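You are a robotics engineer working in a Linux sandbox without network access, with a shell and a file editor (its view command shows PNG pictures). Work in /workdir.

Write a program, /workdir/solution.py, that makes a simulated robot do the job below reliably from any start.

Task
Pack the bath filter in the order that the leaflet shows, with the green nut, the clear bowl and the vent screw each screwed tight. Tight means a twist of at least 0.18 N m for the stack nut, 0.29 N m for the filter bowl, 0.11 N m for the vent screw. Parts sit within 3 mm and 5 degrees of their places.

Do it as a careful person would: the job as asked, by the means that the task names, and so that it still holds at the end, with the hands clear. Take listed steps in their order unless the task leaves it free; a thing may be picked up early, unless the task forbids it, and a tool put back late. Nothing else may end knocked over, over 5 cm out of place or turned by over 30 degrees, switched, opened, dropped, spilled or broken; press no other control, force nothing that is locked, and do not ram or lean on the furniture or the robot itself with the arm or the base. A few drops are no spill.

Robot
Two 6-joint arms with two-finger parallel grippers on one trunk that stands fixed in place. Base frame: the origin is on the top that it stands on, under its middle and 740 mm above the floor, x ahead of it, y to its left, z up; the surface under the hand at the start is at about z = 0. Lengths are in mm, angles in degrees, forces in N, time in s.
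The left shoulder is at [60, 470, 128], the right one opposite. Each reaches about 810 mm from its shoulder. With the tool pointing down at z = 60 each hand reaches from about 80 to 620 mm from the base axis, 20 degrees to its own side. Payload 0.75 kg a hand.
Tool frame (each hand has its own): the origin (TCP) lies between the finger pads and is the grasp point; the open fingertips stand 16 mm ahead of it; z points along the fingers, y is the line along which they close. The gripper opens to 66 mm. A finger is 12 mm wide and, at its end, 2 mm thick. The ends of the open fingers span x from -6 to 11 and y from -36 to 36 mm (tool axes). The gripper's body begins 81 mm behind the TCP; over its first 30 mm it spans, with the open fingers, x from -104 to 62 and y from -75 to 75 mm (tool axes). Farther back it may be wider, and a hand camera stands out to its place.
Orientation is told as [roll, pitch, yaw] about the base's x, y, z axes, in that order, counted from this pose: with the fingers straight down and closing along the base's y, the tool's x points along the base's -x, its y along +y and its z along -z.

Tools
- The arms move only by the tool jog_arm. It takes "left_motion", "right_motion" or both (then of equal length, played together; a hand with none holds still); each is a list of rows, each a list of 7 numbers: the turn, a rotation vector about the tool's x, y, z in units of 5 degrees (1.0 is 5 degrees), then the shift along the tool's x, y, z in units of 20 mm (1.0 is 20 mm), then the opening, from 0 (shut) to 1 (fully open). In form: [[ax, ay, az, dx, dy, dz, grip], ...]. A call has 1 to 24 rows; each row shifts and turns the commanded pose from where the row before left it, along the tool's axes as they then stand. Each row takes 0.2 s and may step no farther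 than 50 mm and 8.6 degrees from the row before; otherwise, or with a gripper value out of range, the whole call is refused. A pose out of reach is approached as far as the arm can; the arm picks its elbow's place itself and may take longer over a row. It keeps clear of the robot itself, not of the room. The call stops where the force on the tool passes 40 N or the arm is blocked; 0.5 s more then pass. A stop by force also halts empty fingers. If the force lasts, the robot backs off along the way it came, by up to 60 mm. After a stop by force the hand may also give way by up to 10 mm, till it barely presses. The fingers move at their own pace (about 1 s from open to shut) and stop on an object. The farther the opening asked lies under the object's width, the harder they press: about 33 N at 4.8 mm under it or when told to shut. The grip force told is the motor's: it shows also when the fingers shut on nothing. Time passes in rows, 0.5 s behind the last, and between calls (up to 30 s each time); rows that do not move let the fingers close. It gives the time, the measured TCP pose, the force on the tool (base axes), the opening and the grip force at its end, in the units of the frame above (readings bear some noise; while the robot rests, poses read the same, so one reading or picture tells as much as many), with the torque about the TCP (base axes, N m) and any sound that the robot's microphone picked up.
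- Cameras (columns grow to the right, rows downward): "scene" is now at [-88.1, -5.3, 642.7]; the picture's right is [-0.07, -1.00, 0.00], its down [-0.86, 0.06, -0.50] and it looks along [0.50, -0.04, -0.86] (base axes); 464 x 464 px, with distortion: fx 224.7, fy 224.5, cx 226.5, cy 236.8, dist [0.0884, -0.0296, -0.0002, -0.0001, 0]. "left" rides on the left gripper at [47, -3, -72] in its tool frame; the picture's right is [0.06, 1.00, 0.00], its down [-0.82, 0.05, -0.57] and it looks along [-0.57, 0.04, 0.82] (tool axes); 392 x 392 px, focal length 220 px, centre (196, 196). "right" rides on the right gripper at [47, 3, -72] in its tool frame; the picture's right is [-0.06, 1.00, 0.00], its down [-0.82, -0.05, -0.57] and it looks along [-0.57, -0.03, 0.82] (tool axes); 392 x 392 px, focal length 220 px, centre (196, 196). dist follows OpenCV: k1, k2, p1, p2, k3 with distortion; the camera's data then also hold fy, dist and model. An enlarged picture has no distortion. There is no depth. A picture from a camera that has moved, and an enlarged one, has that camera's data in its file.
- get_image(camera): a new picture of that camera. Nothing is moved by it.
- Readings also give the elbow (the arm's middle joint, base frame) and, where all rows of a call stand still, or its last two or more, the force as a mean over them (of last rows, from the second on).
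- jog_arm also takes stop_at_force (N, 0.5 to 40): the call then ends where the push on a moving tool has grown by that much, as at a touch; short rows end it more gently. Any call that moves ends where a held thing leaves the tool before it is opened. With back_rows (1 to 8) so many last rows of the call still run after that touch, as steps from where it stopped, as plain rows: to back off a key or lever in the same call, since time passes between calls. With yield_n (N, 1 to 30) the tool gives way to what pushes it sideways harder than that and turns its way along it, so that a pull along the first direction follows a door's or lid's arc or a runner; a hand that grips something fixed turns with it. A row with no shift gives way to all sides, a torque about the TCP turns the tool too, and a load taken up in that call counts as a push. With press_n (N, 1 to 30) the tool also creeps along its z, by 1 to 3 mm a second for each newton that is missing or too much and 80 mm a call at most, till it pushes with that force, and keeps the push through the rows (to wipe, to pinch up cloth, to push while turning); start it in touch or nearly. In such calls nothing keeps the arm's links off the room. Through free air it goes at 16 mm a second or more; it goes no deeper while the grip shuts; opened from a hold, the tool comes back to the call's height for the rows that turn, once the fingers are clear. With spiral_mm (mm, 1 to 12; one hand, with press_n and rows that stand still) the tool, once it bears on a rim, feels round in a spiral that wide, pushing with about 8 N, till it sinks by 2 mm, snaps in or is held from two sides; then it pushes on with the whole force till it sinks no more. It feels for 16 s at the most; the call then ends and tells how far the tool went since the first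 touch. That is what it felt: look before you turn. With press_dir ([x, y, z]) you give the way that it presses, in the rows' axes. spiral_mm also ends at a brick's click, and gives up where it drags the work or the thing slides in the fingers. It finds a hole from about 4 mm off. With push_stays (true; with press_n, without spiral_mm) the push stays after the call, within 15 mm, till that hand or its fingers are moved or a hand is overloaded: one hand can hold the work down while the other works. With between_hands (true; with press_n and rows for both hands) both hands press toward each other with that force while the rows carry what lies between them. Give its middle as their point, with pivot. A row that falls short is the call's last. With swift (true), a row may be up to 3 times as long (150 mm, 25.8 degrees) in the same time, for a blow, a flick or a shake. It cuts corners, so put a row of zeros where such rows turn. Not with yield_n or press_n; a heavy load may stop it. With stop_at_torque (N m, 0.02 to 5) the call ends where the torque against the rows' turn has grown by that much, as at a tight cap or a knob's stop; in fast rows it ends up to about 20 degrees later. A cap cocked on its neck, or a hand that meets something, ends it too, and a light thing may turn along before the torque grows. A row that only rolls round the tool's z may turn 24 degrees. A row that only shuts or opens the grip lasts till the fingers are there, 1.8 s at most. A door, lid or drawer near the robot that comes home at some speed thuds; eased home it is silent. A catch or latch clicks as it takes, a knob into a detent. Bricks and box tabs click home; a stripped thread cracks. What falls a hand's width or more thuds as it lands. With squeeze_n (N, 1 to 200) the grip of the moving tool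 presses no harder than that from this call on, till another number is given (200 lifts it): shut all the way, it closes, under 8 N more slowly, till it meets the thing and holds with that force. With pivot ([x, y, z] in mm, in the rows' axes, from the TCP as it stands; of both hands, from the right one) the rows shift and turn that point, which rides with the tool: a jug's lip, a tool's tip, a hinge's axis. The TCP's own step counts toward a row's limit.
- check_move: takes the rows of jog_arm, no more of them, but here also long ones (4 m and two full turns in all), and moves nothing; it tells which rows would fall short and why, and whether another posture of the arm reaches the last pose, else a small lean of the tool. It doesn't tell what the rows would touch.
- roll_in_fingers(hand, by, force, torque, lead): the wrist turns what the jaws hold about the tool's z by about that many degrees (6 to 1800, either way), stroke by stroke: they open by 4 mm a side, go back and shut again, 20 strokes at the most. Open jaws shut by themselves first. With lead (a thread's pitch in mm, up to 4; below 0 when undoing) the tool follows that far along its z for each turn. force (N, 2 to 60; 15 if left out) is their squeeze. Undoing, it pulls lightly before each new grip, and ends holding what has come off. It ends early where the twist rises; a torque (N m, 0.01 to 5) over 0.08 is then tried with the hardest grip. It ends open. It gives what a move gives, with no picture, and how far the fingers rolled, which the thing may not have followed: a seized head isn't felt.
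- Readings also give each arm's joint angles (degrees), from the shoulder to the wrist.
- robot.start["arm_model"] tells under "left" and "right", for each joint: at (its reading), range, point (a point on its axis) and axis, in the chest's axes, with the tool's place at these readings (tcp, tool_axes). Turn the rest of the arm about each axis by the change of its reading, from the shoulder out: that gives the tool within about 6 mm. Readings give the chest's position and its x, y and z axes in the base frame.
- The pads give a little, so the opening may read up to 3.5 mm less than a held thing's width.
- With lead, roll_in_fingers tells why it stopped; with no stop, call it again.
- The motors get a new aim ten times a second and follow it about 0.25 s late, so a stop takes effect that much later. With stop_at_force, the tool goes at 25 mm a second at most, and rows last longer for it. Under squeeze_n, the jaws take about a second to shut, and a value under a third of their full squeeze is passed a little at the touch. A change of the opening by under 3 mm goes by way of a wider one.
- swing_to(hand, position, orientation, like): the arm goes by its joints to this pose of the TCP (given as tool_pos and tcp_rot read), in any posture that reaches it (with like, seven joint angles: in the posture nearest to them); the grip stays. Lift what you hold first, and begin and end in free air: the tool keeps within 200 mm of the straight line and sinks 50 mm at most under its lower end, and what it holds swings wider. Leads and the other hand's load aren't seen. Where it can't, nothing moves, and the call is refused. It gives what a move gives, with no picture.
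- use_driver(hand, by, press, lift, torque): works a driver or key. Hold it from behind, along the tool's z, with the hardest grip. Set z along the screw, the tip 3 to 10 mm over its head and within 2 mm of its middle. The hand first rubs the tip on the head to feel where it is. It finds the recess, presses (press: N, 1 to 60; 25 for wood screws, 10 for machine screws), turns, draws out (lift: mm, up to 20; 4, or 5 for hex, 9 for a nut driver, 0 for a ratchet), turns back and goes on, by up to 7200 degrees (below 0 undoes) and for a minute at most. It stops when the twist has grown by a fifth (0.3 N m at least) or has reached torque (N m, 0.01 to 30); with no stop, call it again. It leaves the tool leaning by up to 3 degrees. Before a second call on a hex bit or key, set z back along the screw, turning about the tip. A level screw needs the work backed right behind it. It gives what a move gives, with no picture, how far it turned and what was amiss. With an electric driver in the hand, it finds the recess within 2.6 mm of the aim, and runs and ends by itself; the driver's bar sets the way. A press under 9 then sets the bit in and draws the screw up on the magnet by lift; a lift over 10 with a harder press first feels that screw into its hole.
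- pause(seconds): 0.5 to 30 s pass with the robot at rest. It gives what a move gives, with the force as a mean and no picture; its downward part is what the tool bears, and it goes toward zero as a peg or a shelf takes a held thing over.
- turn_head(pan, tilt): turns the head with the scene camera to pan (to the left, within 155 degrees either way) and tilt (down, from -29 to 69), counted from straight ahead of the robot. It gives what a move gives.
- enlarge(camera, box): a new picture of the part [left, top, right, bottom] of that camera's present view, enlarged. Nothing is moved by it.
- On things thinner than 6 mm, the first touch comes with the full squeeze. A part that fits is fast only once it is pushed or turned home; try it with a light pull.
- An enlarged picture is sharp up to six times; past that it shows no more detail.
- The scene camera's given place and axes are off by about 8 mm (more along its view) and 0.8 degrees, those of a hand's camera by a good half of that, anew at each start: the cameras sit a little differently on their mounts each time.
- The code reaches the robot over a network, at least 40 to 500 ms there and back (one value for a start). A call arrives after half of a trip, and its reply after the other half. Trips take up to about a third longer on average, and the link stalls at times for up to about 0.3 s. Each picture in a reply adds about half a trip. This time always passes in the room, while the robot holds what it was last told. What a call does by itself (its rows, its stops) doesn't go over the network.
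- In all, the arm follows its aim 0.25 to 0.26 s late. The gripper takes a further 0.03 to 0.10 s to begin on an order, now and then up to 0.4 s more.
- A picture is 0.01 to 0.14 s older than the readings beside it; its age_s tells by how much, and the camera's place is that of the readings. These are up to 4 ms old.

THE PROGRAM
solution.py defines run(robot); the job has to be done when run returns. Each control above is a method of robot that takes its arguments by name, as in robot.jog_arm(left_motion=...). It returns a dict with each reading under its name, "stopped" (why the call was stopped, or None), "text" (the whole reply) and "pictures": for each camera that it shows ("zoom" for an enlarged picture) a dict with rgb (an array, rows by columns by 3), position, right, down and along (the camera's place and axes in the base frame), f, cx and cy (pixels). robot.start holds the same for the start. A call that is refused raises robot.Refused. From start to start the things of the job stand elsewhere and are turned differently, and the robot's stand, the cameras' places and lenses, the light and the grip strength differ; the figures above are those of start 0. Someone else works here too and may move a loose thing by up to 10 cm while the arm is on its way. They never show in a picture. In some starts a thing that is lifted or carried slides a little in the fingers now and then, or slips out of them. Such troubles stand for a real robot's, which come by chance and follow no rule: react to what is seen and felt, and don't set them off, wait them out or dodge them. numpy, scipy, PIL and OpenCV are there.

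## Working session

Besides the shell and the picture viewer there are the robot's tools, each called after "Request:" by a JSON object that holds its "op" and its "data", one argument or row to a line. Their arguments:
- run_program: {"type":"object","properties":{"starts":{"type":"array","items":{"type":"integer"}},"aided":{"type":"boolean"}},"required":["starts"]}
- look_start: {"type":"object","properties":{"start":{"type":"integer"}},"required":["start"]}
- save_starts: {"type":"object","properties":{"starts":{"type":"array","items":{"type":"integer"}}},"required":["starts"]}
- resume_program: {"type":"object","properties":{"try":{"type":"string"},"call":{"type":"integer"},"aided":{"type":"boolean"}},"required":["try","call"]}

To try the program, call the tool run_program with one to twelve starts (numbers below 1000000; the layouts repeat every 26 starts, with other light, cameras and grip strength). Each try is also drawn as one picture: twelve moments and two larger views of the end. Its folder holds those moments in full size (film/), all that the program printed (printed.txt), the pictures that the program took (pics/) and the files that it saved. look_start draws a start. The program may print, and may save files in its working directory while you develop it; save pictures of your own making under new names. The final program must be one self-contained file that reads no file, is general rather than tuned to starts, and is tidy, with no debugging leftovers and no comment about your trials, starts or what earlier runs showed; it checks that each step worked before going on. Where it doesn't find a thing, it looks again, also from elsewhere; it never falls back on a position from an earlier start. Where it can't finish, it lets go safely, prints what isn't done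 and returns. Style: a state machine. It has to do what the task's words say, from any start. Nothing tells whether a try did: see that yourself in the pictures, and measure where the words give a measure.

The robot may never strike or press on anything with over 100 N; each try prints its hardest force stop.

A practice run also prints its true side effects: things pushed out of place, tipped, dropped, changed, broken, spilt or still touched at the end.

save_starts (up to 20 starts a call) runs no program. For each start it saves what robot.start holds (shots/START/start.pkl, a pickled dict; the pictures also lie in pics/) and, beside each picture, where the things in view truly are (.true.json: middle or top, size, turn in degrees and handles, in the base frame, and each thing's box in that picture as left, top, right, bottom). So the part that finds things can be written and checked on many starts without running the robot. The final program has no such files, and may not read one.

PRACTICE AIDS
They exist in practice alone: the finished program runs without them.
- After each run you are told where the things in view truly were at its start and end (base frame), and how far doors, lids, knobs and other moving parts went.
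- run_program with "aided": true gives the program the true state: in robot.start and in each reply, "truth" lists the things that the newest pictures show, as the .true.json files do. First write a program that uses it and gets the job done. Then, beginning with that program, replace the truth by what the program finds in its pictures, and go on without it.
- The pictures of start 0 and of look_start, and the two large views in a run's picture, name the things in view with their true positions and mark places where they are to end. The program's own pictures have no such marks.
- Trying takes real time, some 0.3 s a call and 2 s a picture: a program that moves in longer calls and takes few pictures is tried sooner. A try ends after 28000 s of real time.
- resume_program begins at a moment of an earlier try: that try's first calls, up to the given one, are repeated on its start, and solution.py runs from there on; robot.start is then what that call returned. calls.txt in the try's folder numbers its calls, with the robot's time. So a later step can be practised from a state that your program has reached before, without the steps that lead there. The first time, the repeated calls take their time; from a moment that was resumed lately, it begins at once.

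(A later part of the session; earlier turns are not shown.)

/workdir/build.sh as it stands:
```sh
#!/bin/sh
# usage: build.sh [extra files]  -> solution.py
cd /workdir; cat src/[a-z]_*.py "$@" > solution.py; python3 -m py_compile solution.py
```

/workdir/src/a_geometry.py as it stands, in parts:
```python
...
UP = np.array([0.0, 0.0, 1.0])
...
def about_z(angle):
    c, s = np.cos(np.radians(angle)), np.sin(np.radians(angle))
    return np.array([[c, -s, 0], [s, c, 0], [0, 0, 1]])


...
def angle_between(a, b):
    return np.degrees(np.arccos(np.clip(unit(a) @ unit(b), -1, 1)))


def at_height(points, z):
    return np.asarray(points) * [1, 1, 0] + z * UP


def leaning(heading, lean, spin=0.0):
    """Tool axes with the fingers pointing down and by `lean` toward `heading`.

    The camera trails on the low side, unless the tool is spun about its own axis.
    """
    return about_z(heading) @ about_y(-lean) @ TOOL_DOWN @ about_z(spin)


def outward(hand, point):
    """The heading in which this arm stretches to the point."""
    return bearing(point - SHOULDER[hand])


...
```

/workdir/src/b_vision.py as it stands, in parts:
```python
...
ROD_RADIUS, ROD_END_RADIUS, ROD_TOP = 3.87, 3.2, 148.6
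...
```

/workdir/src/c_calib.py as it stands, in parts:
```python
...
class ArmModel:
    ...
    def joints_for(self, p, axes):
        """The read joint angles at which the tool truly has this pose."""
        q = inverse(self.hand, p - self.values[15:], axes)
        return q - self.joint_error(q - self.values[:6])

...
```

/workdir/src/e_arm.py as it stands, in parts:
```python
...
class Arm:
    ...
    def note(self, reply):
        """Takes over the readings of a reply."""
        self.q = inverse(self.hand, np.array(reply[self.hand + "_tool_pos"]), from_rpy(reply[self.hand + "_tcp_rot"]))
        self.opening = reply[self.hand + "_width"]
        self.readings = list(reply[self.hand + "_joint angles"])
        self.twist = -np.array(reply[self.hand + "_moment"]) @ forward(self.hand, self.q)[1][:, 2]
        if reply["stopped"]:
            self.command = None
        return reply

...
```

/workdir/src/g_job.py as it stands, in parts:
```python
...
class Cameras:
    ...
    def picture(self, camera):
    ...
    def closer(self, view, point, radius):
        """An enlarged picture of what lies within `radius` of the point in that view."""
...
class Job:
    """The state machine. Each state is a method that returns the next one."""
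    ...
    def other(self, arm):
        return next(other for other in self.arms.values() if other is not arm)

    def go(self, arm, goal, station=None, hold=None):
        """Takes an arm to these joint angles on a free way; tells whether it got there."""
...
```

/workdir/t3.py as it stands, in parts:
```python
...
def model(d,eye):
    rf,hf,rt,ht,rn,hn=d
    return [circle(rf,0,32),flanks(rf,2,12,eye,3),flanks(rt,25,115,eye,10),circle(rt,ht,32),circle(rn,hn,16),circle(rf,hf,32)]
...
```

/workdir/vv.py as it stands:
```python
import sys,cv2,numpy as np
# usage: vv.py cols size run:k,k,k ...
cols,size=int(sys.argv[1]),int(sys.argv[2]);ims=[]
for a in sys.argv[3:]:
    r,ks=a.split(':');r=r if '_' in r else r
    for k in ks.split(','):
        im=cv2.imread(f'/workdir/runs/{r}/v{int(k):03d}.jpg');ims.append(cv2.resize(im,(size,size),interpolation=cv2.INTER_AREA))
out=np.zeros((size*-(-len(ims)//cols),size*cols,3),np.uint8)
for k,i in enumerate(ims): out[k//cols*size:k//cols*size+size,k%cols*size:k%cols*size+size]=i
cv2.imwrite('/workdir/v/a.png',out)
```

```bash
cd /workdir; cat runs/038_start1/log.txt | cut -c1-900; sed -n '62,69p;76,80p' runs/037_start8/replies.txt | grep left_tool | sed 's/left_//g; s/tool_pos/p/; s/tcp_rot/r/; s/moment.*joint angles/q/' | cut -c1-200; grep -n "rod \[v" runs/037_start8/log.txt | head -4; python3 vv.py 3 450 037_start8:5,6,8
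```

```text
 248  361.4 == exp 6
 250 ODD jog_arm ["right hand out of reach, approached as far as the arm can: row 3 (row 3: the arm would meet the robot's body; short by 5.0 mm and 0.0 degrees)"]
 250  364.1 "clock: 364.1\nleft_tool_pos: [283.0, 469.5, 322.7]\nleft_tcp_rot: [0.1, -1.3, -0.9]\nleft_contact_force: [2.3, 0.2, -1.8]\nleft_moment: [-0.04, -0.05, -0.05]\nleft_width: 66.0\nleft_grip_force: 0.1\nleft_joint angles: [0.3, -23.6, 0.0, 95.0, -0.1, 107.4, -0.7]\nleft_elbow: [-5.8, 470.1, 427.0]\nright_tool_pos: [215.0, -401.1, 27.3]\nright_tcp_rot: [-1.4, -24.7, -63.9]\nright_contact_force: [-0.1, 3.3, 5.7]\nright_moment: [-0.21, 0.17, -0.19]\nright_width: 53.6\nright_grip_force: 0.1\nright_joint angles: [49.9, -12.8, 0.0, 151.3, -26.6, 56.2, 131.8]\nright_elbow: [55.1, -476.0, 434.0]\nright hand out of reach, approached as far as the arm can: row 3 (row 3: the arm would meet the robot's body; short by 5.0 mm and 0.0 degrees)\nright joints allow a turn about the tool's z of: [0.0, 0.0]\nchest position: [-0.1, -0.0, 128.1]\nchest axes: [[1.0, 0.0, 0.0], [0.0, 1.0, 0.0], [0.0, 
 250  364.1 (stopped, text, clock, left_tool_pos, left_tcp_rot, left_contact_force, left_moment, left_width, left_grip_force, left_joint angles, left_elbow, right_tool_pos, right_tcp_rot, right_contact_force, right_moment, right_width, right_grip_force, right_joint angles, right_elbow, right hand out of reach, approached as far as the arm can, right joints allow a turn about the tool's z of, chest position, chest axes, head pan, tilt, pictures)
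 250  364.1 [[ 0.15 -0.29  0.22 -0.26 -0.27  0.52]
 [ 0.51 -0.06  0.63 -0.34 -0.08  0.5 ]] [-1.42 -0.83 -5.79]
 251  365.6 "clock: 365.6\nleft_tool_pos: [283.0, 469.5, 322.9]\nleft_tcp_rot: [0.1, -1.3, -0.9]\nleft_contact_force: [2.3, -1.0, -2.0]\nleft_moment: [-0.07, -0.04, -0.03]\nleft_width: 66.0\nleft_grip_force: 0.0\nleft_joint angles: [0.3, -23.7, 0.0, 95.0, -0.1, 107.4, -0.7]\nleft_elbow: [-5.8, 470.1, 427.0]\nright_tool_pos: [214.8, -402.2, 71.6]\nright_tcp_rot: [-1.3, -24.7, -63.9]\nright_contact_force: [0.1, -0.3, -8.4]\nright_moment: [0.15, -0.22, 0.13]\nright_width: 53.6\nright_grip_force: 0.1\nright_joint angles: [49.8, -21.3, 0.0, 147.3, -23.8, 67.6, 125.8]\nright_elbow: [25.9, -511.0, 429.0]\nright joints allow a turn about the tool's z of: [50.0, -300.0]\nchest position: [-0.1, -0.0, 128.1]\nchest axes: [[1.0, 0.0, 0.0], [0.0, 1.0, 0.0], [0.0, 0.0, 1.0]]\nhead pan, tilt: [-15.1, 56.0]"
 251  365.6 [[ 0.15 -0.17  0.34 -0.26 -0.27  0.64]
 [ 0.63 -0.06  0.63 -0.35 -0.2   0.5 ]] [-2.1   0.26 -5.22]
 252  366.6 [[ 0.15 -0.05  0.45 -0.26 -0.27  0.76]
 [ 0.75 -0.06  0.63 -0.34 -0.32  0.5 ]] [-1.7   0.77 -4.16]
 254  368.4 [[ 0.15  0.03  0.33 -0.26 -0.27  0.64]
 [ 0.63 -0.06  0.63 -0.26 -0.2   0.5 ]] [ 1.86 -0.    2.33]
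63 jog_arm {'motion': 2} p=[362.7, -2.5, 67.5] r=[2.8, -24.2, -61.1] force=[-5.8, 9.7, 1.9] q=[57.9, 29.6, 0.0, 82.0, -2.2, 44.2, -1.5]
64 jog_arm {'motion': 2} p=[361.9, -1.2, 56.7] r=[2.9, -23.7, -61.4] force=[1.7, -1.7, 4.3] q=[57.9, 30.3, 0.0, 82.8, -2.1, 43.1, -1.8]
65 jog_arm {'motion': 1} p=[362.4, -1.6, 56.6] r=[3.0, -24.0, -61.3] force=[-0.9, 1.5, -2.7] q=[57.9, 30.3, 0.0, 82.9, -2.3, 42.8, -1.5]
66 jog_arm {'motion': 1} p=[362.7, -2.0, 56.9] r=[3.0, -24.2, -61.3] force=[1.8, -3.4, -0.7] q=[57.9, 30.3, 0.0, 82.8, -2.3, 42.6, -1.5]
67 jog_arm {'motion': 1} p=[362.7, -2.0, 57.0] r=[3.0, -24.2, -61.2] force=[2.2, -3.4, -0.4] q=[57.9, 30.3, 0.0, 82.8, -2.3, 42.5, -1.4]
68 jog_arm {'motion': 1} p=[362.6, -2.1, 57.1] r=[2.9, -24.3, -61.1] force=[-0.3, 2.2, -1.4] q=[57.9, 30.3, 0.0, 82.8, -2.4, 42.5, -1.2]
69 jog_arm {'motion': 5} p=[363.3, -4.1, 53.7] r=[3.1, -26.9, -61.2] force=[6.9, -9.9, 5.3] q=[57.9, 29.7, 0.0, 85.4, -2.5, 37.9, -1.0]
76 jog_arm {'motion': 2} p=[362.7, -1.9, 56.2] r=[2.7, -23.5, -61.0] force=[0.8, 0.6, 5.0] q=[57.8, 30.7, 0.0, 82.2, -2.1, 43.6, -1.5]
77 jog_arm {'motion': 1} p=[362.6, -2.2, 56.1] r=[2.7, -23.6, -61.0] force=[-0.8, 1.3, -1.8] q=[57.8, 30.7, 0.0, 82.2, -2.1, 43.5, -1.4]
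78 jog_arm {'motion': 1} p=[362.7, -2.4, 56.3] r=[2.7, -23.6, -61.0] force=[-0.9, 2.2, -0.4] q=[57.8, 30.7, 0.0, 82.2, -2.1, 43.5, -1.4]
79 jog_arm {'motion': 1} p=[362.2, -2.3, 56.3] r=[2.7, -23.5, -61.0] force=[0.4, -0.8, -2.2] q=[57.9, 30.7, 0.0, 82.2, -2.1, 43.6, -1.4]
80 jog_arm {'motion': 5} p=[363.8, -5.1, 54.9] r=[2.9, -26.2, -61.3] force=[7.1, -10.4, 6.3] q=[57.9, 30.1, 0.0, 84.3, -2.2, 39.3, -1.4]
16:  62    0.0 rod [v3]
17:  62    0.0 rod [v4]
30:  74    0.0 rod [v5]
31:  74    0.0 rod [v6]
```

View /workdir/v/a.png

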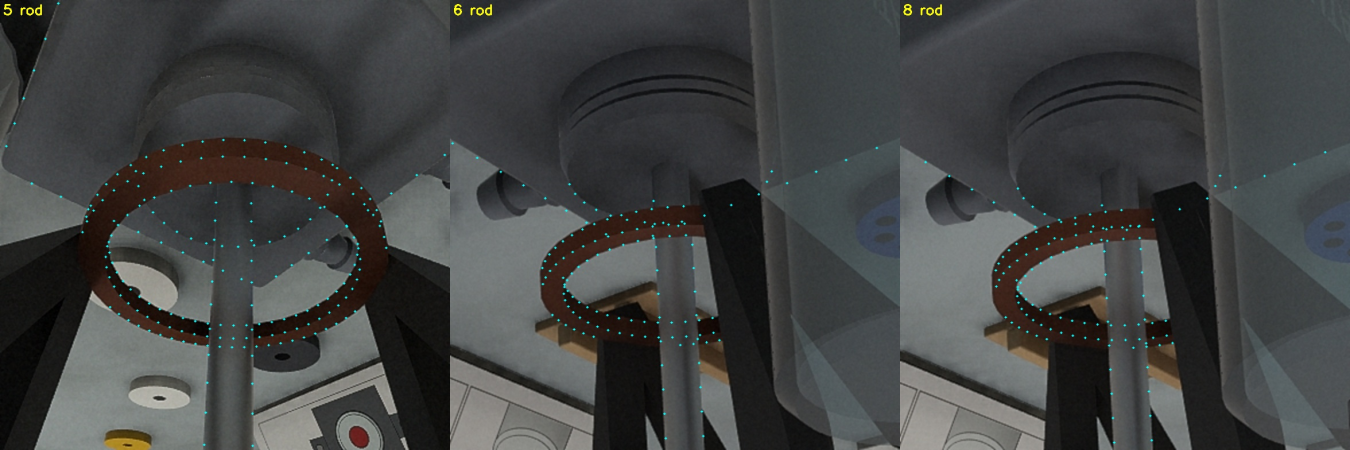

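```bash
cd /workdir; for r in runs/037_start* runs/034_start*; do echo -n "$r $(grep -m1 'choose seal' $r/log.txt | awk '{print $6}') "; sed -n '1,/== choose 1$/p' $r/log.txt | grep "entered\|aside " | sed 's/.*entered//; s/.*aside.*/ASIDE/; s/  */ /g' | tr -d '\n'; echo; done; echo; for r in runs/037_start{0,2,3,8,11,14,22}; do echo -n "$r "; sed -n '/== choose 1$/,/== choose 12$/p' $r/log.txt | grep "entered\|aside " | sed 's/.*entered//; s/.*aside.*/ASIDE/; s/  */ /g' | python3 -c "
import sys,re
print(' '.join('[%s]'%' '.join('%.1f'%float(x) for x in re.findall(r'-?\d+\.?\d*',l)) for l in sys.stdin))"; done
```

```text
runs/037_start0 left  [-0.97 -0.14 2.06] [-0.73 0.44 2.1 ] [-0.18 -0.17 0.94] [-0.35 0.62 5.11]
runs/037_start1 right  [0.1 0.14 4.48]
runs/037_start11 left  [-1.17 -0.39 2.05] [-1.57 -0.15 1.69] [-0.69 -0.25 1.1 ] [-0.72 -0.47 6.17]
runs/037_start14 left  [-2.48 -0.73 -0.09] [-0.51 -0.97 5.86]
runs/037_start2 left  [-0.14 0.55 5.21]
runs/037_start22 left  [-2.28 0.45 -2.65] [-2.71 0.3 -3.4 ] [-3.96 -0.36 -3.55] [-3.37 -0.41 -2.58] [-3.11 0.77 -3.54] [-3.6 0.67 -2.68] [-3.76 0.06 -3.03] [-3.45 -0.56 -3.95] [-3.84 0.56 -4.93] [-3.05 -0.44 -2.13] [-3.62 0.29 -3.06] [-3.09 -0.59 -3.08] [-2.37 0.02 -1.99] [-2.8 -0.38 -3.51]ASIDEASIDE [-1.35 -0.08 0.83] [0.67 0.15 6.13]
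runs/037_start3 left  [0.62 0.2 4.59]
runs/037_start8 left  [-2.56 -0.3 -0.66] [-3.63 -0.56 -2.03] [-4.02 -0.25 -2.91] [-3.75 -0.14 -1.14] [-4.04 -0. -2.51] [-2.74 0.25 -1.31] [-4.02 -0.06 -1.71] [-5.34 -1.33 -3.13] [-4.9 -0.33 -3.6 ] [-3.85 -0.15 -0.82] [-3.74 -0.32 -1.84] [-1. 0.49 -1.17] [-1.6 -0.03 0.85] [-4.87 0.32 -3.26]ASIDEASIDE [-12.62 0.24 -35.97] [-12.63 -0.73 -34.48] [-12.8 1.15 -33.62] [-12.47 0.16 -33.67] [-11.64 2.06 -33.07] [ 1.23 -0.63 2.77]
runs/034_start1 right  [ 0.61 -0.2 5.43]
runs/034_start5 left  [-1.3 -0.18 2.91]
runs/034_start6 left  [-1.73 0.02 0.09] [-0.29 -0.18 3.97]

runs/037_start0 [0.8 0.3 6.0] [-1.7 -1.5 -0.7] [-1.0 -0.4 4.9] [0.7 -0.3 7.4] [1.7 -0.2 4.7] [0.3 0.3 6.2] [0.5 -0.4 7.1] [0.4 0.3 5.3] [0.6 -0.3 5.2] [0.6 -0.3 7.3] [0.1 -0.8 6.3] [0.4 -0.5 7.7]
runs/037_start2 [1.3 0.1 8.4] [-1.4 0.8 0.0] [0.2 0.0 7.1] [1.1 0.1 8.1] [-0.4 0.2 2.6] [0.3 0.4 5.1] [-0.5 0.3 1.2] [-1.4 0.5 0.2] [0.1 0.5 0.2] [-0.1 -0.0 6.1] [0.7 0.5 7.8] [-0.1 0.4 5.2] [-0.6 0.7 5.0] [0.1 0.3 8.4] [0.9 0.3 8.5]
runs/037_start3 [-0.4 0.2 6.0] [-2.5 0.0 -1.3] [-1.2 -0.0 0.4] [-1.2 -0.2 -0.3] [-0.7 -0.2 5.3] [0.2 1.0 7.3] [-0.4 0.9 6.2] [-0.5 0.4 4.0] [-0.4 0.8 5.0] [0.2 0.3 5.6] [0.4 -1.0 3.0] [-0.1 0.0 4.4] [-0.2 0.5 5.5] [-0.3 0.3 6.0]
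runs/037_start8 [-0.9 -0.2 3.6] [-0.4 1.9 -0.0] [-0.0 0.0 5.2] [0.4 -0.4 5.6] [-0.7 0.1 0.5] [-0.4 0.1 5.0] [0.3 -0.2 6.3] [0.7 0.6 5.7] [-0.7 -0.5 -0.0] [-0.2 -0.2 5.1] [-0.3 0.2 4.0] [0.1 0.5 5.4] [-0.1 -0.3 3.1] [0.1 -0.0 6.1]
runs/037_start11 [0.1 -0.5 4.7] [0.5 0.1 6.9] [0.2 0.4 6.5] [-1.8 -0.4 -0.0] [-0.2 0.0 6.3] [-0.4 -0.5 2.3] [-0.6 -0.5 3.1] [0.7 0.3 6.3] [-0.4 -0.4 -0.3] [0.2 -0.3 6.1] [0.5 -0.3 5.7] [0.2 0.4 4.5] [-0.0 0.2 5.9] [0.2 -0.9 6.0]
runs/037_start14 [0.2 0.3 5.5] [0.4 0.4 5.6] [-0.5 0.2 -0.8] [0.2 0.6 6.8] [0.1 0.4 3.2] [0.2 0.6 6.2] [1.1 0.1 7.2] [0.5 -0.1 4.1] [1.0 0.7 5.7] [0.2 -0.6 5.9] [0.1 -0.1 4.9] [0.8 0.8 5.8]
runs/037_start22 [1.2 -0.1 6.9] [0.6 0.0 7.0] [0.2 0.1 6.4] [0.6 -0.2 6.6] [-1.6 1.6 -1.5] [-1.2 -0.4 -0.3] [-2.4 -0.5 -1.0] [-0.7 -0.1 5.1] [0.2 -0.0 5.8] [0.1 -0.3 5.6] [0.7 -0.3 6.6] [0.8 0.0 8.1] [0.3 -0.6 6.7] [-0.1 -0.5 6.2]
```

```bash
cd /workdir; ls runs/037_start22 | grep "^s00[6-9]" | tr '\n' ' '; cat > x3.py <<'EOF'

RESUME='/workdir/runs/037_start22/s0081_align.pkl'; STATE='exp'
def exp(self):
    arm = self.hold.arm; oth = self.other(arm)
    top = self.world.head.centre + ROD_TOP * UP
    p, axes = arm.pose
    self.log('rod top in tool', (top - p) @ axes, self.hold.seat, self.hold.lean, angle_between(axes[:, 2], -UP))
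    v = self.cameras.picture(oth.hand); self.log('w', view=v)
    self.log('w', view=self.cameras.closer(v, top, 60))
    v = self.cameras.picture('scene'); self.log('w', view=self.cameras.closer(v, top, 80))
    for k, hd in enumerate((-25, 20)):
        heading = outward(oth.hand, top) + hd
        axes = leaning(heading, 50)
        eye = at_height(top - 230 * about_z(heading)[:, 0], 150)
        self.go(oth, oth.model.joints_for(eye - axes @ oth.model.mount[0], axes))
        v = self.cameras.picture(oth.hand); self.log('w', view=self.cameras.closer(v, top, 70))
Job.exp = exp
EOF
./build.sh devrun.py x3.py
```

```text
s0064_insert.pkl s0072_align.pkl s0077_insert.pkl s0081_align.pkl s0086_insert.pkl s0091_align.pkl s0096_insert.pkl s0099_align.pkl 
```

Request:
{"op": "resume_program", "data": {
  "try": "037_start22",
  "call": 81
}}

```text
start 22: the program ran to its end; ended at 160 s after 11 calls; force stops 0; side effects: filter seal is still touched; picture: runs/039_start22/film.png
truly, at the start (base frame, mm): seal ring middle [475.0, 100.0, 14.0], turned -90.0 degrees; grid disc middle [361.0, 84.0, 4.0], turned 96.0 degrees; felt pad middle [320.0, -256.0, 4.0], turned -18.0 degrees; grid disc middle [80.0, 43.0, 4.0], turned -80.0 degrees; carbon pad middle [389.0, -317.0, 4.0], turned -95.0 degrees; grid disc middle [275.0, -177.0, 4.0], turned 14.0 degrees; felt pad middle [142.0, -90.0, 4.0], turned 82.0 degrees; grid disc middle [473.0, 10.0, 4.0], turned 29.0 degrees; carbon pad middle [251.0, 18.0, 4.0], turned 111.0 degrees; grid disc middle [419.0, 186.0, 4.0], turned 59.0 degrees; felt pad middle [215.0, 113.0, 4.0], turned -166.0 degrees; press disc middle [128.0, -272.0, 4.0], turned 149.0 degrees; stack nut middle [213.0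, -171.0, 7.0], turned 2.0 degrees; filter bowl middle [457.0, -149.0, 65.0], turned -50.0 degrees; vent screw middle [278.0, -85.0, 11.0], turned 57.0 degrees; trial strip middle [299.0, 292.0, 14.0], turned -93.0 degrees
truly, at the end (base frame, mm): seal ring middle [366.0, -53.0, 49.0], turned -68.0 degrees; grid disc middle [361.0, 84.0, 4.0], turned 96.0 degrees; felt pad middle [320.0, -256.0, 4.0], turned -18.0 degrees; grid disc middle [80.0, 43.0, 4.0], turned -80.0 degrees; grid disc middle [275.0, -177.0, 4.0], turned 14.0 degrees; felt pad middle [142.0, -90.0, 4.0], turned 82.0 degrees; grid disc middle [473.0, 10.0, 4.0], turned 29.0 degrees; carbon pad middle [251.0, 18.0, 4.0], turned 111.0 degrees; grid disc middle [419.0, 186.0, 4.0], turned 59.0 degrees; felt pad middle [215.0, 113.0, 4.0], turned -166.0 degrees; press disc middle [128.0, -272.0, 4.0], turned 149.0 degrees; stack nut middle [213.0, -171.0, 7.0], turned 2.0 degrees; filter bowl middle [457.0, -149.0, 65.0], turned -50.0 degrees; vent screw middle [278.0, -85.0, 11.0], turned 57.0 degrees; filter leaflet middle [630.0, -30.0, 133.0], turned -91.0 degrees; trial strip middle [333.0, 295.0, 14.0], turned -89.0 degrees
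ended at step 0
```

```bash
cd /workdir; head -3 runs/039_start22/log.txt | cut -c1-200; python3 vv.py 2 560 039_start22:2,3,4,5
```

```text
  81  146.2 == exp 0
  81  146.2 rod top in tool [-37.38   1.9  -81.94] [2.6  0.17 9.52] 23.75 25.18
  82    0.0 w [v1]
```

View /workdir/v/a.png

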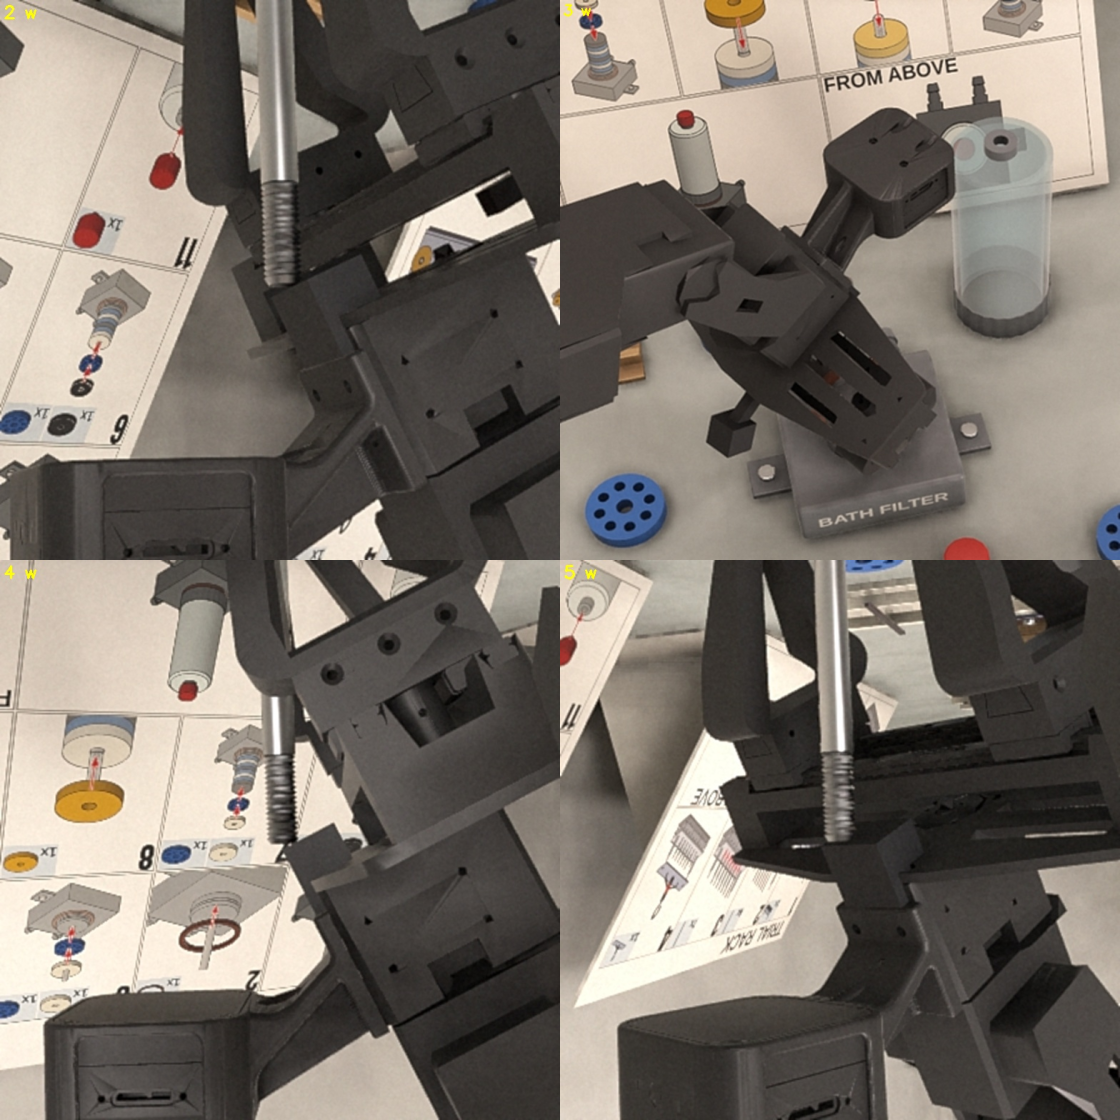

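```bash
cd /workdir; show(){ echo "--- $1 $2"; awk -v a=$2 -v b=$3 '$1>=a && $1<=b' runs/037_start$1/log.txt | grep -v "rod \[v\|error\|== " | cut -c1-100; }; rep(){ sed -n "$2,$3p" runs/037_start$1/replies.txt | grep tool_pos | sed 's/right_//g; s/left_//g; s/tool_pos/p/; s/tcp_rot/r/; s/moment.*joint angles/q/; s/jog_arm//' | cut -c1-190; }; show 0 171 176; rep 0 171 175; show 3 242 248; rep 3 243 247; show 3 282 286;  show 8 438 444; show 22 472 476; show 22 616 626; rep 22 618 622; show 3 67 73; rep 3 68 72
```

```text
--- 0 171
 171  241.3 entered [-1.03 -0.43  4.89]
 172 STOP jog_arm stopped in row 9 (right hand): the force on the tool passed its limit at 48 N (the
 172  243.6   sink [ -2.5   -0.13 -73.18]
 175  248.1   sink [-1.11 -0.39 -2.96]
 176  248.8   sink [-0.97 -0.41 -2.66]
171  {'motion': 5} p=[366.7, -57.3, 159.2] r=[0.2, -22.6, 55.0] force=[5.3, 7.4, 3.8] q=[53.0, 16.6, 0.0, 84.0, 1.1, 56.9, -2.5]
172  {'motion': 14} p=[367.5, -56.7, 140.4] r=[-0.4, -24.6, 55.5] force=[-2.2, -4.0, -2.9] q=[53.1, 16.4, 0.0, 88.5, 0.8, 50.5, -2.7]
173 swing_to {'hand': 'right', 'position': [369.1384421570897, -55.68580002696896, 154.25007833839052], 'orientation': [-0.47252789493180597, -26.34041242144599, 55.58554327742355], 'like': 
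174  {'motion': 1} p=[367.6, -56.4, 146.6] r=[-0.3, -21.7, 55.5] force=[-8.1, -10.4, -3.1] q=[53.1, 17.8, 0.0, 84.3, 0.7, 56.2, -2.7]
175  {'motion': 12} p=[368.2, -57.4, 70.7] r=[0.0, -22.0, 55.5] force=[2.4, 4.0, 4.6] q=[52.9, 22.2, 0.0, 92.9, 1.4, 42.9, -3.5]
--- 3 242
 242  382.2   centre [-0.07  0.48 -0.76]
 243  383.9 entered [-0.47  0.41  4.04]
 244 STOP jog_arm stopped in row 9 (left hand): the force on the tool passed its limit at 57 N (the 
 244  386.3   sink [ -1.31  -0.22 -47.62]
 247  390.3   sink [-0.09  0.57 -0.51]
243  {'motion': 5} p=[312.6, -0.5, 165.6] r=[-2.0, -25.6, -61.7] force=[3.7, -6.8, 4.7] q=[60.8, 18.5, 0.0, 80.8, 3.0, 55.3, -2.5]
244  {'motion': 10} p=[313.7, 0.1, 144.8] r=[-1.9, -28.3, -61.5] force=[-3.2, 5.1, -2.7] q=[60.8, 17.9, 0.0, 86.4, 3.0, 47.5, -2.7]
245 swing_to {'hand': 'left', 'position': [315.2611477042427, -0.8744866164092855, 159.5728281932352], 'orientation': [-1.8864728421509616, -30.043664032296725, -61.4492949330768], 'like': [
246  {'motion': 1} p=[313.7, -0.7, 153.1] r=[-2.1, -25.7, -61.7] force=[-7.9, 12.0, -2.9] q=[60.8, 19.1, 0.0, 82.3, 3.1, 53.1, -2.7]
247  {'motion': 8} p=[314.6, 0.2, 97.7] r=[-2.1, -25.4, -61.6] force=[1.1, -3.7, 4.8] q=[60.6, 22.1, 0.0, 88.4, 3.6, 44.2, -3.5]
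--- 3 282
 282  446.1 entered [-0.36  0.81  5.02]
 283 STOP jog_arm stopped in row 9 (right hand): the force on the tool passed its limit at 42 N (the
 283  448.7   sink [ -2.99   0.23 -41.35]
 286  452.6   sink [-1.16 -0.4  -1.17]
--- 8 438
 438  693.2   centre [-0.14  0.38 -0.1 ]
 439  695.1 entered [-0.44  0.11  5.05]
 440 STOP jog_arm stopped in row 11 (right hand): the force on the tool passed its limit at 47 N (th
 440  698.2   sink [ -5.24  -0.17 -52.92]
 443  703.5   sink [-3.05 -1.62 -8.75]
--- 22 472
 472  564.8 entered [ 0.17 -0.04  5.78]
 473 STOP jog_arm stopped in row 9 (right hand): the force on the tool passed its limit at 54 N (the
 473  567.1   sink [ -0.12  -0.23 -40.51]
 476  570.7   sink [ 0.33 -1.29 -1.52]
--- 22 616
 616    0.0 look ([-1.22  0.5  -0.32], 1.00, 0.92) () [v98]
 618    0.0 rod ([-0.14  0.13 -0.22], 1.00, 0.79) [v99]
 619  753.1   sink [ 1.25  0.74 -0.11]
 619  753.1   centre [ 1.25  0.74 -0.11]
 620 STOP jog_arm stopped in row 1 (right hand): the force on the tool passed its limit at 40 N (the
 620  754.1 shut 48.00 [-0.62  0.81 -0.21]
619  {'motion': 2} p=[131.3, -273.6, 21.4] r=[-2.2, -25.1, 133.6] force=[3.0, -4.4, 16.3] q=[46.3, -13.4, 0.0, 153.9, 38.4, 42.6, -116.2]
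620  {'motion': 1} p=[130.6, -273.9, 21.5] r=[-1.9, -25.2, 133.4] force=[-0.5, 1.4, -0.9] mean force=[0.94, -6.53, 19.84] q=[46.3, -13.4, 0.0, 153.9, 38.4, 42.8, -116.1]
621 swing_to {'hand': 'right', 'position': [131.34549268733628, -272.21498114688967, 23.603437524953364], 'orientation': [-2.5298321623593196, -25.303412943872956, 133.4782716320434], 'like'
622  {'motion': 1} p=[128.8, -273.3, 21.7] r=[-1.8, -25.1, 133.6] force=[-1.6, -2.8, -0.1] q=[46.9, -13.4, 0.0, 153.8, 38.2, 42.8, -115.6]
--- 3 67
  67  142.9   centre [0.3  0.02 0.06]
  68  144.6 entered [0.62 0.2  4.59]
  69 STOP jog_arm stopped in row 1 (left hand): the force on the tool passed its limit at 40 N (the 
  69  145.9   sink [ 2.39  0.01 -3.53]
  71  147.7   sink [ 2.2   0.   -3.52]
68  {'motion': 5} p=[312.9, 1.9, 55.0] r=[-0.3, -26.3, -62.1] force=[4.2, -7.6, 2.4] q=[61.4, 24.7, 0.0, 93.6, 1.1, 35.5, -1.6]
69  {'motion': 1} p=[312.2, 3.1, 53.5] r=[-0.1, -24.8, -62.7] force=[-5.1, 7.6, 0.5] q=[61.3, 25.2, 0.0, 92.6, 1.2, 37.5, -2.2]
70 swing_to {'hand': 'left', 'position': [314.60048972524515, -0.9147492118059262, 66.36771084170184], 'orientation': [-0.14246611400355055, -26.534715605163868, -62.66997477000279], 'like':
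71  {'motion': 1} p=[312.3, 3.0, 53.5] r=[-0.1, -25.0, -62.7] force=[6.7, -10.6, 2.8] q=[61.3, 25.1, 0.0, 92.7, 1.2, 37.3, -2.2]
72  {'motion': 1} p=[312.3, 3.0, 53.1] r=[-0.1, -25.1, -62.7] force=[7.9, -13.4, 2.3] q=[61.3, 25.1, 0.0, 92.9, 1.1, 37.0, -2.2]
```

```bash
cd /workdir; show(){ echo "--- $1 $2"; awk -v a=$2 -v b=$3 '$1>=a && $1<=b' runs/037_start$1/log.txt | grep -v "rod \[v\|error\|== screw" | cut -c1-130; }; show 8 700 765; show 8 885 905; sed -n '722,725p;893,896p' runs/037_start8/replies.txt | sed 's/right_//g; s/left_//g; s/tool_pos/p/; s/tcp_rot/r/; s/joint angles/q/; s/jog_arm//' | cut -c1-250
```

```text
--- 8 700
 700 1125.4 == align 12
 705    0.0 held 25.60 ([0.85 1.13 4.35], 0.66, 0.52, 0.60)
 705    0.0 == insert 12
 706 1134.6   sink [ 0.82  1.54 -1.3 ]
 707 1135.7   sink [1.47 1.4  0.57]
 707 1135.7   centre [1.47 1.4  0.57]
 708 1137.0   centre [-0.2   0.98  0.4 ]
 709 1138.1   centre [-0.11  0.92  0.3 ]
 710 1139.3   centre [0.59 0.85 1.99]
 711 1140.5   centre [ 0.19 -0.09  2.39]
 712 1142.4 entered [ 0.24 -0.36  7.95]
 712 1142.4 == start_thread 12
 714 1151.7 started 149.61 8.55 [0.03 1.91 8.55] True 0.03
 720 1168.6   regrip [ 0.39  0.6  -2.48] [ -57.89   44.51   33.6     1.49   97.23 -149.95]
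 721 1170.4   regrip [ 0.38  0.11 -2.16] [ -57.9    44.19   34.25    1.58   96.85 -149.95]
 722 1172.0   regrip [ 0.05 -0.61 -4.23] [ -57.89   44.03   34.16    1.75   97.01 -149.92]
 724 STOP jog_arm stopped in row 2 (left hand): the held thing left the tool; the commanded pose is now the measured one
 724 1174.6 stroke 140.04 -147.75 0.02 0.00 [ -1.88   0.34 169.75]
 724 1174.6 == tighten 12
 724 1174.6 == release 12
 729 1185.3 == inspect 12
 733    0.0 placed ([ 0.11 -0.22  6.47], 0.00, 1.00, 0.78)
 738 1199.3   regrip [1.44 2.48 3.17] [ -58.08   45.9    32.54    1.47   97.85 -150.1 ]
 739 1200.9   regrip [1.22 2.69 1.98] [ -58.08   45.92   32.28    1.51   97.96 -150.1 ]
 740 1202.5   regrip [1.07 3.39 3.23] [ -58.01   46.41   31.59    1.24   98.3  -150.06]
 743 1217.0 stroke 136.63 150.16 0.01 26.50 [  1.49  -0.92 157.51]
 749 1233.8   regrip [1.06 2.52 0.91] [ -58.05   46.59   31.      1.47   98.92 -149.84]
 750 1235.3   regrip [1.45 2.05 0.83] [ -58.07   46.01   32.08    1.51   98.29 -149.87]
 751 1237.0   regrip [ 1.24  1.85 -1.06] [ -58.06   45.94   31.84    1.55   98.46 -149.95]
 754 1250.6 stroke 135.59 150.39 0.02 25.20 [  0.28  -0.81 159.85]
 760 1267.4   regrip [0.85 1.86 1.28] [ -58.     45.92   32.53    1.5    97.92 -149.82]
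 761 1269.0   regrip [ 1.68  1.86 -1.82] [ -58.03   45.97   31.82    1.37   98.53 -149.85]
 762 1270.5   regrip [1.8  1.16 1.88] [ -58.     45.66   33.13    1.37   97.77 -149.83]
 765 1288.2 stroke 134.55 149.77 0.04 25.00 [ -0.42  -0.35 156.07]
--- 8 885
 890 1654.6   regrip [ 2.06 -2.3  -0.32] [  58.86   48.86   31.02   -4.84   99.92 -149.8 ]
 891 1656.2   regrip [ 3.13 -1.36 -1.16] [  58.86   48.12   32.27   -4.74   99.36 -149.73]
 892 1657.7   regrip [ 3.11 -1.14 -1.32] [  58.9    47.98   32.49   -4.88   99.24 -149.7 ]
 895 STOP jog_arm stopped in row 17 (right hand): the force on the tool passed its limit at 40 N (the readings are from after the 
 895 1673.4 stroke 34.20 11.68 -0.11 53.30 [  1.92   1.9  133.23]
 895 1673.4 == tighten 13
 897 1676.4   twist 16.01 0.11 53.30
 898 STOP jog_arm stopped in row 12 (right hand): the torque grew by the amount asked; the commanded pose is now the measured one
 898 1680.8 stroke 34.00 56.58 -0.15 53.30 [  2.89  -0.03 132.69]
 898 1680.8 == tighten 13
 900 1683.8   twist 58.50 0.53 53.30
 900 1683.8 == release 13
 904 1690.6 == inspect 13
722  {'motion': 3} p=[363.7, -2.6, 164.5] r=[-3.9, 3.3, 92.2] force=[13.9, -20.8, 6.3] moment=[0.25, 0.26, 0.02] width=39.1 grip_force=0.0 q=[57.9, 44.0, 0.0, 34.2, -1.7, 96.9, 149.9]
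723  {'motion': 1} p=[363.2, -2.8, 164.7] r=[-3.7, 3.4, 92.1] force=[1.8, -3.7, 0.1] mean force=[5.61, -8.85, 1.47] moment=[-0.15, -0.18, 0.0] width=24.7 grip_force=33.0 q=[57.9, 44.0, 0.0, 34.3, -1.5, 96.9, 149.8]
724  {'motion': 24, 'stop_at_torque': 0.13} p=[362.4, -3.6, 165.0] r=[-3.9, 3.4, 89.9] force=[2.9, -5.1, 2.5] moment=[-0.04, 0.08, 0.01] width=0.0 grip_force=25.3 q=[58.0, 43.8, 0.0, 34.5, -1.5, 96.7, 147.7]
725 swing_to {'hand': 'left', 'position': [360.8668327028615, -7.041385243167305, 173.81081406511262], 'orientation': [-4.707848344644067, 4.812470283237035, 89.57349885434499], 'like': [58.0, 43.8, 0.0, 34.5, -1.5, 96.7, 147.7]} p=[362.5, -3.9, 165.
893  {'motion': 1} p=[364.7, -1.7, 133.9] r=[4.0, 2.6, -152.3] force=[6.1, 8.4, -0.1] mean force=[10.01, 15.76, 1.67] moment=[-0.52, 0.06, -0.1] width=53.3 grip_force=32.8 q=[58.7, 47.5, 0.0, 33.6, -4.9, 98.6, -149.7]
894  {'motion': 24, 'stop_at_torque': 0.13} p=[365.7, 1.8, 132.9] r=[-4.1, 3.3, 112.6] force=[4.8, 6.1, -6.7] moment=[-0.32, -0.28, 0.1] width=53.5 grip_force=33.2 q=[58.8, 47.3, 0.0, 34.3, -5.1, 97.1, -54.6]
895  {'motion': 24, 'stop_at_torque': 0.13} p=[368.6, 1.4, 132.9] r=[-5.1, -2.9, 46.5] force=[3.7, 5.6, 3.2] moment=[0.01, 0.11, -0.11] width=53.3 grip_force=33.0 q=[58.7, 47.0, 0.0, 34.9, -5.6, 96.3, 11.7]
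896 swing_to {'hand': 'right', 'position': [365.73394186827375, 4.768439035935172, 147.40322466516957], 'orientation': [-4.634447629198881, -4.698032661802253, 46.842707741644084], 'like': [58.7, 47.0, 0.0, 34.9, -5.6, 96.3, 11.7]} p=[368.6, 1.4, 132
```

```bash
cd /workdir; grep "misfit\|choose filter" runs/037_start8/log.txt | cut -c1-520; awk '$1>=218 && $1<=290' runs/037_start8/log.txt | grep -v "rod \[v\|error\|== \|centre" | cut -c1-110; for s in 0 2 3 8 11; do n=$(grep -m1 "== start_thread 14" runs/037_start$s/log.txt | awk '{print $1}'); sed -n "$((n+1)),$((n+4))p" runs/037_start$s/replies.txt | grep -o "^[0-9]* [a-z_]*\|tool_pos=[^]]*]\|_force=\[[^]]*]" | tr '\n' ' '; echo; done
```

```text
  48  108.9 misfit 0.58 head [368.2    1.76   0.  ] 0.72 ((seal, [478. 152.]), (grid, [278.  76.]), (grid, [482.  22.]), (grid, [163.  77.]), (grid, [362. 128.]), (grid, [ 354. -179.]), (felt, [ 388. -103.]), (felt, [ 158. -125.]), (felt, [ 461. -208.]), (carb, [ 484. -108.]), (carb, [ 194. -276.]), (pres, [ 494. -329.]), (stac, [363. 210.]), (vent, [ 315. -105.]), (filt, [294. -33.]))
 827 1481.9 choose filter bowl right [287.26 -32.47  65.  ] 8.00 62.55 24.00 False
 219    0.0 held 55.10 ([-0.7   0.34  1.  ], 0.57, 0.75, 0.61)
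 220  343.7 aside [ 245.  -170.     1.8] -73.88
 224  355.1   sink [-1.1   0.3  -5.89]
 227  359.3 choose seal ring right [ 245.02 -171.14    1.8 ] 8.00 58.24 24.00 False
 230    0.0 look ([-1.34 -1.04  0.33], 1.00, 0.82) () [v33]
 232    0.0 rod ([-0.22 -0.23  0.16], 1.00, 0.92) [v34]
 233  374.4   sink [-0.29  0.87  0.07]
 234  376.4 shut 55.10 [-1.24  0.34  0.37]
 242    0.0 held 55.10 ([ 6.69 -0.04  1.73], 4.14, 0.80, 0.51)
 244  397.6   sink [ -8.94  -1.82 -27.8 ]
 245  399.6 entered [-12.62   0.24 -35.97]
 250    0.0 held 55.10 ([-0.26 -0.06  0.24], 1.81, 0.81, 0.68)
 252  407.8   sink [ -9.27  -2.11 -26.77]
 253  409.8 entered [-12.63  -0.73 -34.48]
 258    0.0 held 55.10 ([ 0.13 -0.36 -0.15], 1.32, 0.81, 0.60)
 260  417.7   sink [-10.72  -1.25 -26.36]
 261  419.7 entered [-12.8    1.15 -33.62]
 266    0.0 held 55.10 ([-0.19 -0.05  0.03], 1.33, 0.80, 0.59)
 268  427.6   sink [-10.25  -1.68 -26.23]
 269  429.6 entered [-12.47   0.16 -33.67]
 274    0.0 held 55.10 ([-0.61 -0.03  0.09], 0.54, 0.80, 0.65)
 276  437.6   sink [-10.75   0.87 -25.81]
 277  439.5 entered [-11.64   2.06 -33.07]
 282    0.0 held 55.10 ([-0.57  0.08  0.69], 0.94, 0.80, 0.68)
 284  447.7   sink [1.04 1.54 4.09]
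 290  455.4 entered [ 1.23 -0.63  2.77]
659 jog_arm tool_pos=[368.0, -55.2, 187.4] _force=[13.8, 19.0, 7.4] 660 jog_arm tool_pos=[368.1, -55.2, 187.4] _force=[-0.8, -2.0, -7.8] 661 jog_arm tool_pos=[368.1, -55.2, 187.5] _force=[-5.7, -8.1, -5.5] 662 swing_to tool_pos=[368.1, -55.2, 187.4] _force=[-5.9, -6.9, -6.2] 
720 jog_arm tool_pos=[363.8, -47.9, 184.5] _force=[7.7, 11.5, 3.8] 721 jog_arm tool_pos=[363.8, -48.0, 184.6] _force=[-10.3, -13.8, -8.4] 722 jog_arm tool_pos=[363.9, -47.8, 184.6] _force=[4.8, 6.1, 5.0] 723 swing_to tool_pos=[363.8, -47.9, 184.6] _force=[-2.5, -4.0, -5.7] 
663 jog_arm tool_pos=[311.3, 2.9, 181.0] _force=[-3.0, -5.6, -3.1] 664 swing_to tool_pos=[311.2, 2.9, 181.0] _force=[-10.2, -20.3, -14.1] 665 jog_arm tool_pos=[311.2, 2.9, 180.9] _force=[10.7, 20.5, 11.3] 666 swing_to tool_pos=[311.1, 2.8, 180.9] _force=[-6.0, -12.1, -8.8] 
931 jog_arm tool_pos=[365.9, 1.3, 183.8] _force=[19.2, 29.2, 4.1] 932 jog_arm tool_pos=[366.2, 1.3, 184.0] _force=[1.3, 2.4, -4.3] 933 jog_arm tool_pos=[366.2, 1.3, 183.8] _force=[11.2, 17.4, 12.1] 934 swing_to tool_pos=[366.3, 1.4, 183.8] _force=[3.8, 5.5, 2.0] 
647 jog_arm tool_pos=[367.5, -57.0, 185.6] _force=[4.1, 5.5, 0.9] 648 jog_arm tool_pos=[367.5, -57.0, 185.5] _force=[7.3, 8.7, 2.4] 649 jog_arm tool_pos=[367.5, -57.0, 185.5] _force=[12.2, 16.0, 11.1] 650 swing_to tool_pos=[367.5, -56.9, 185.6] _force=[-8.5, -10.9, -8.7] 
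```

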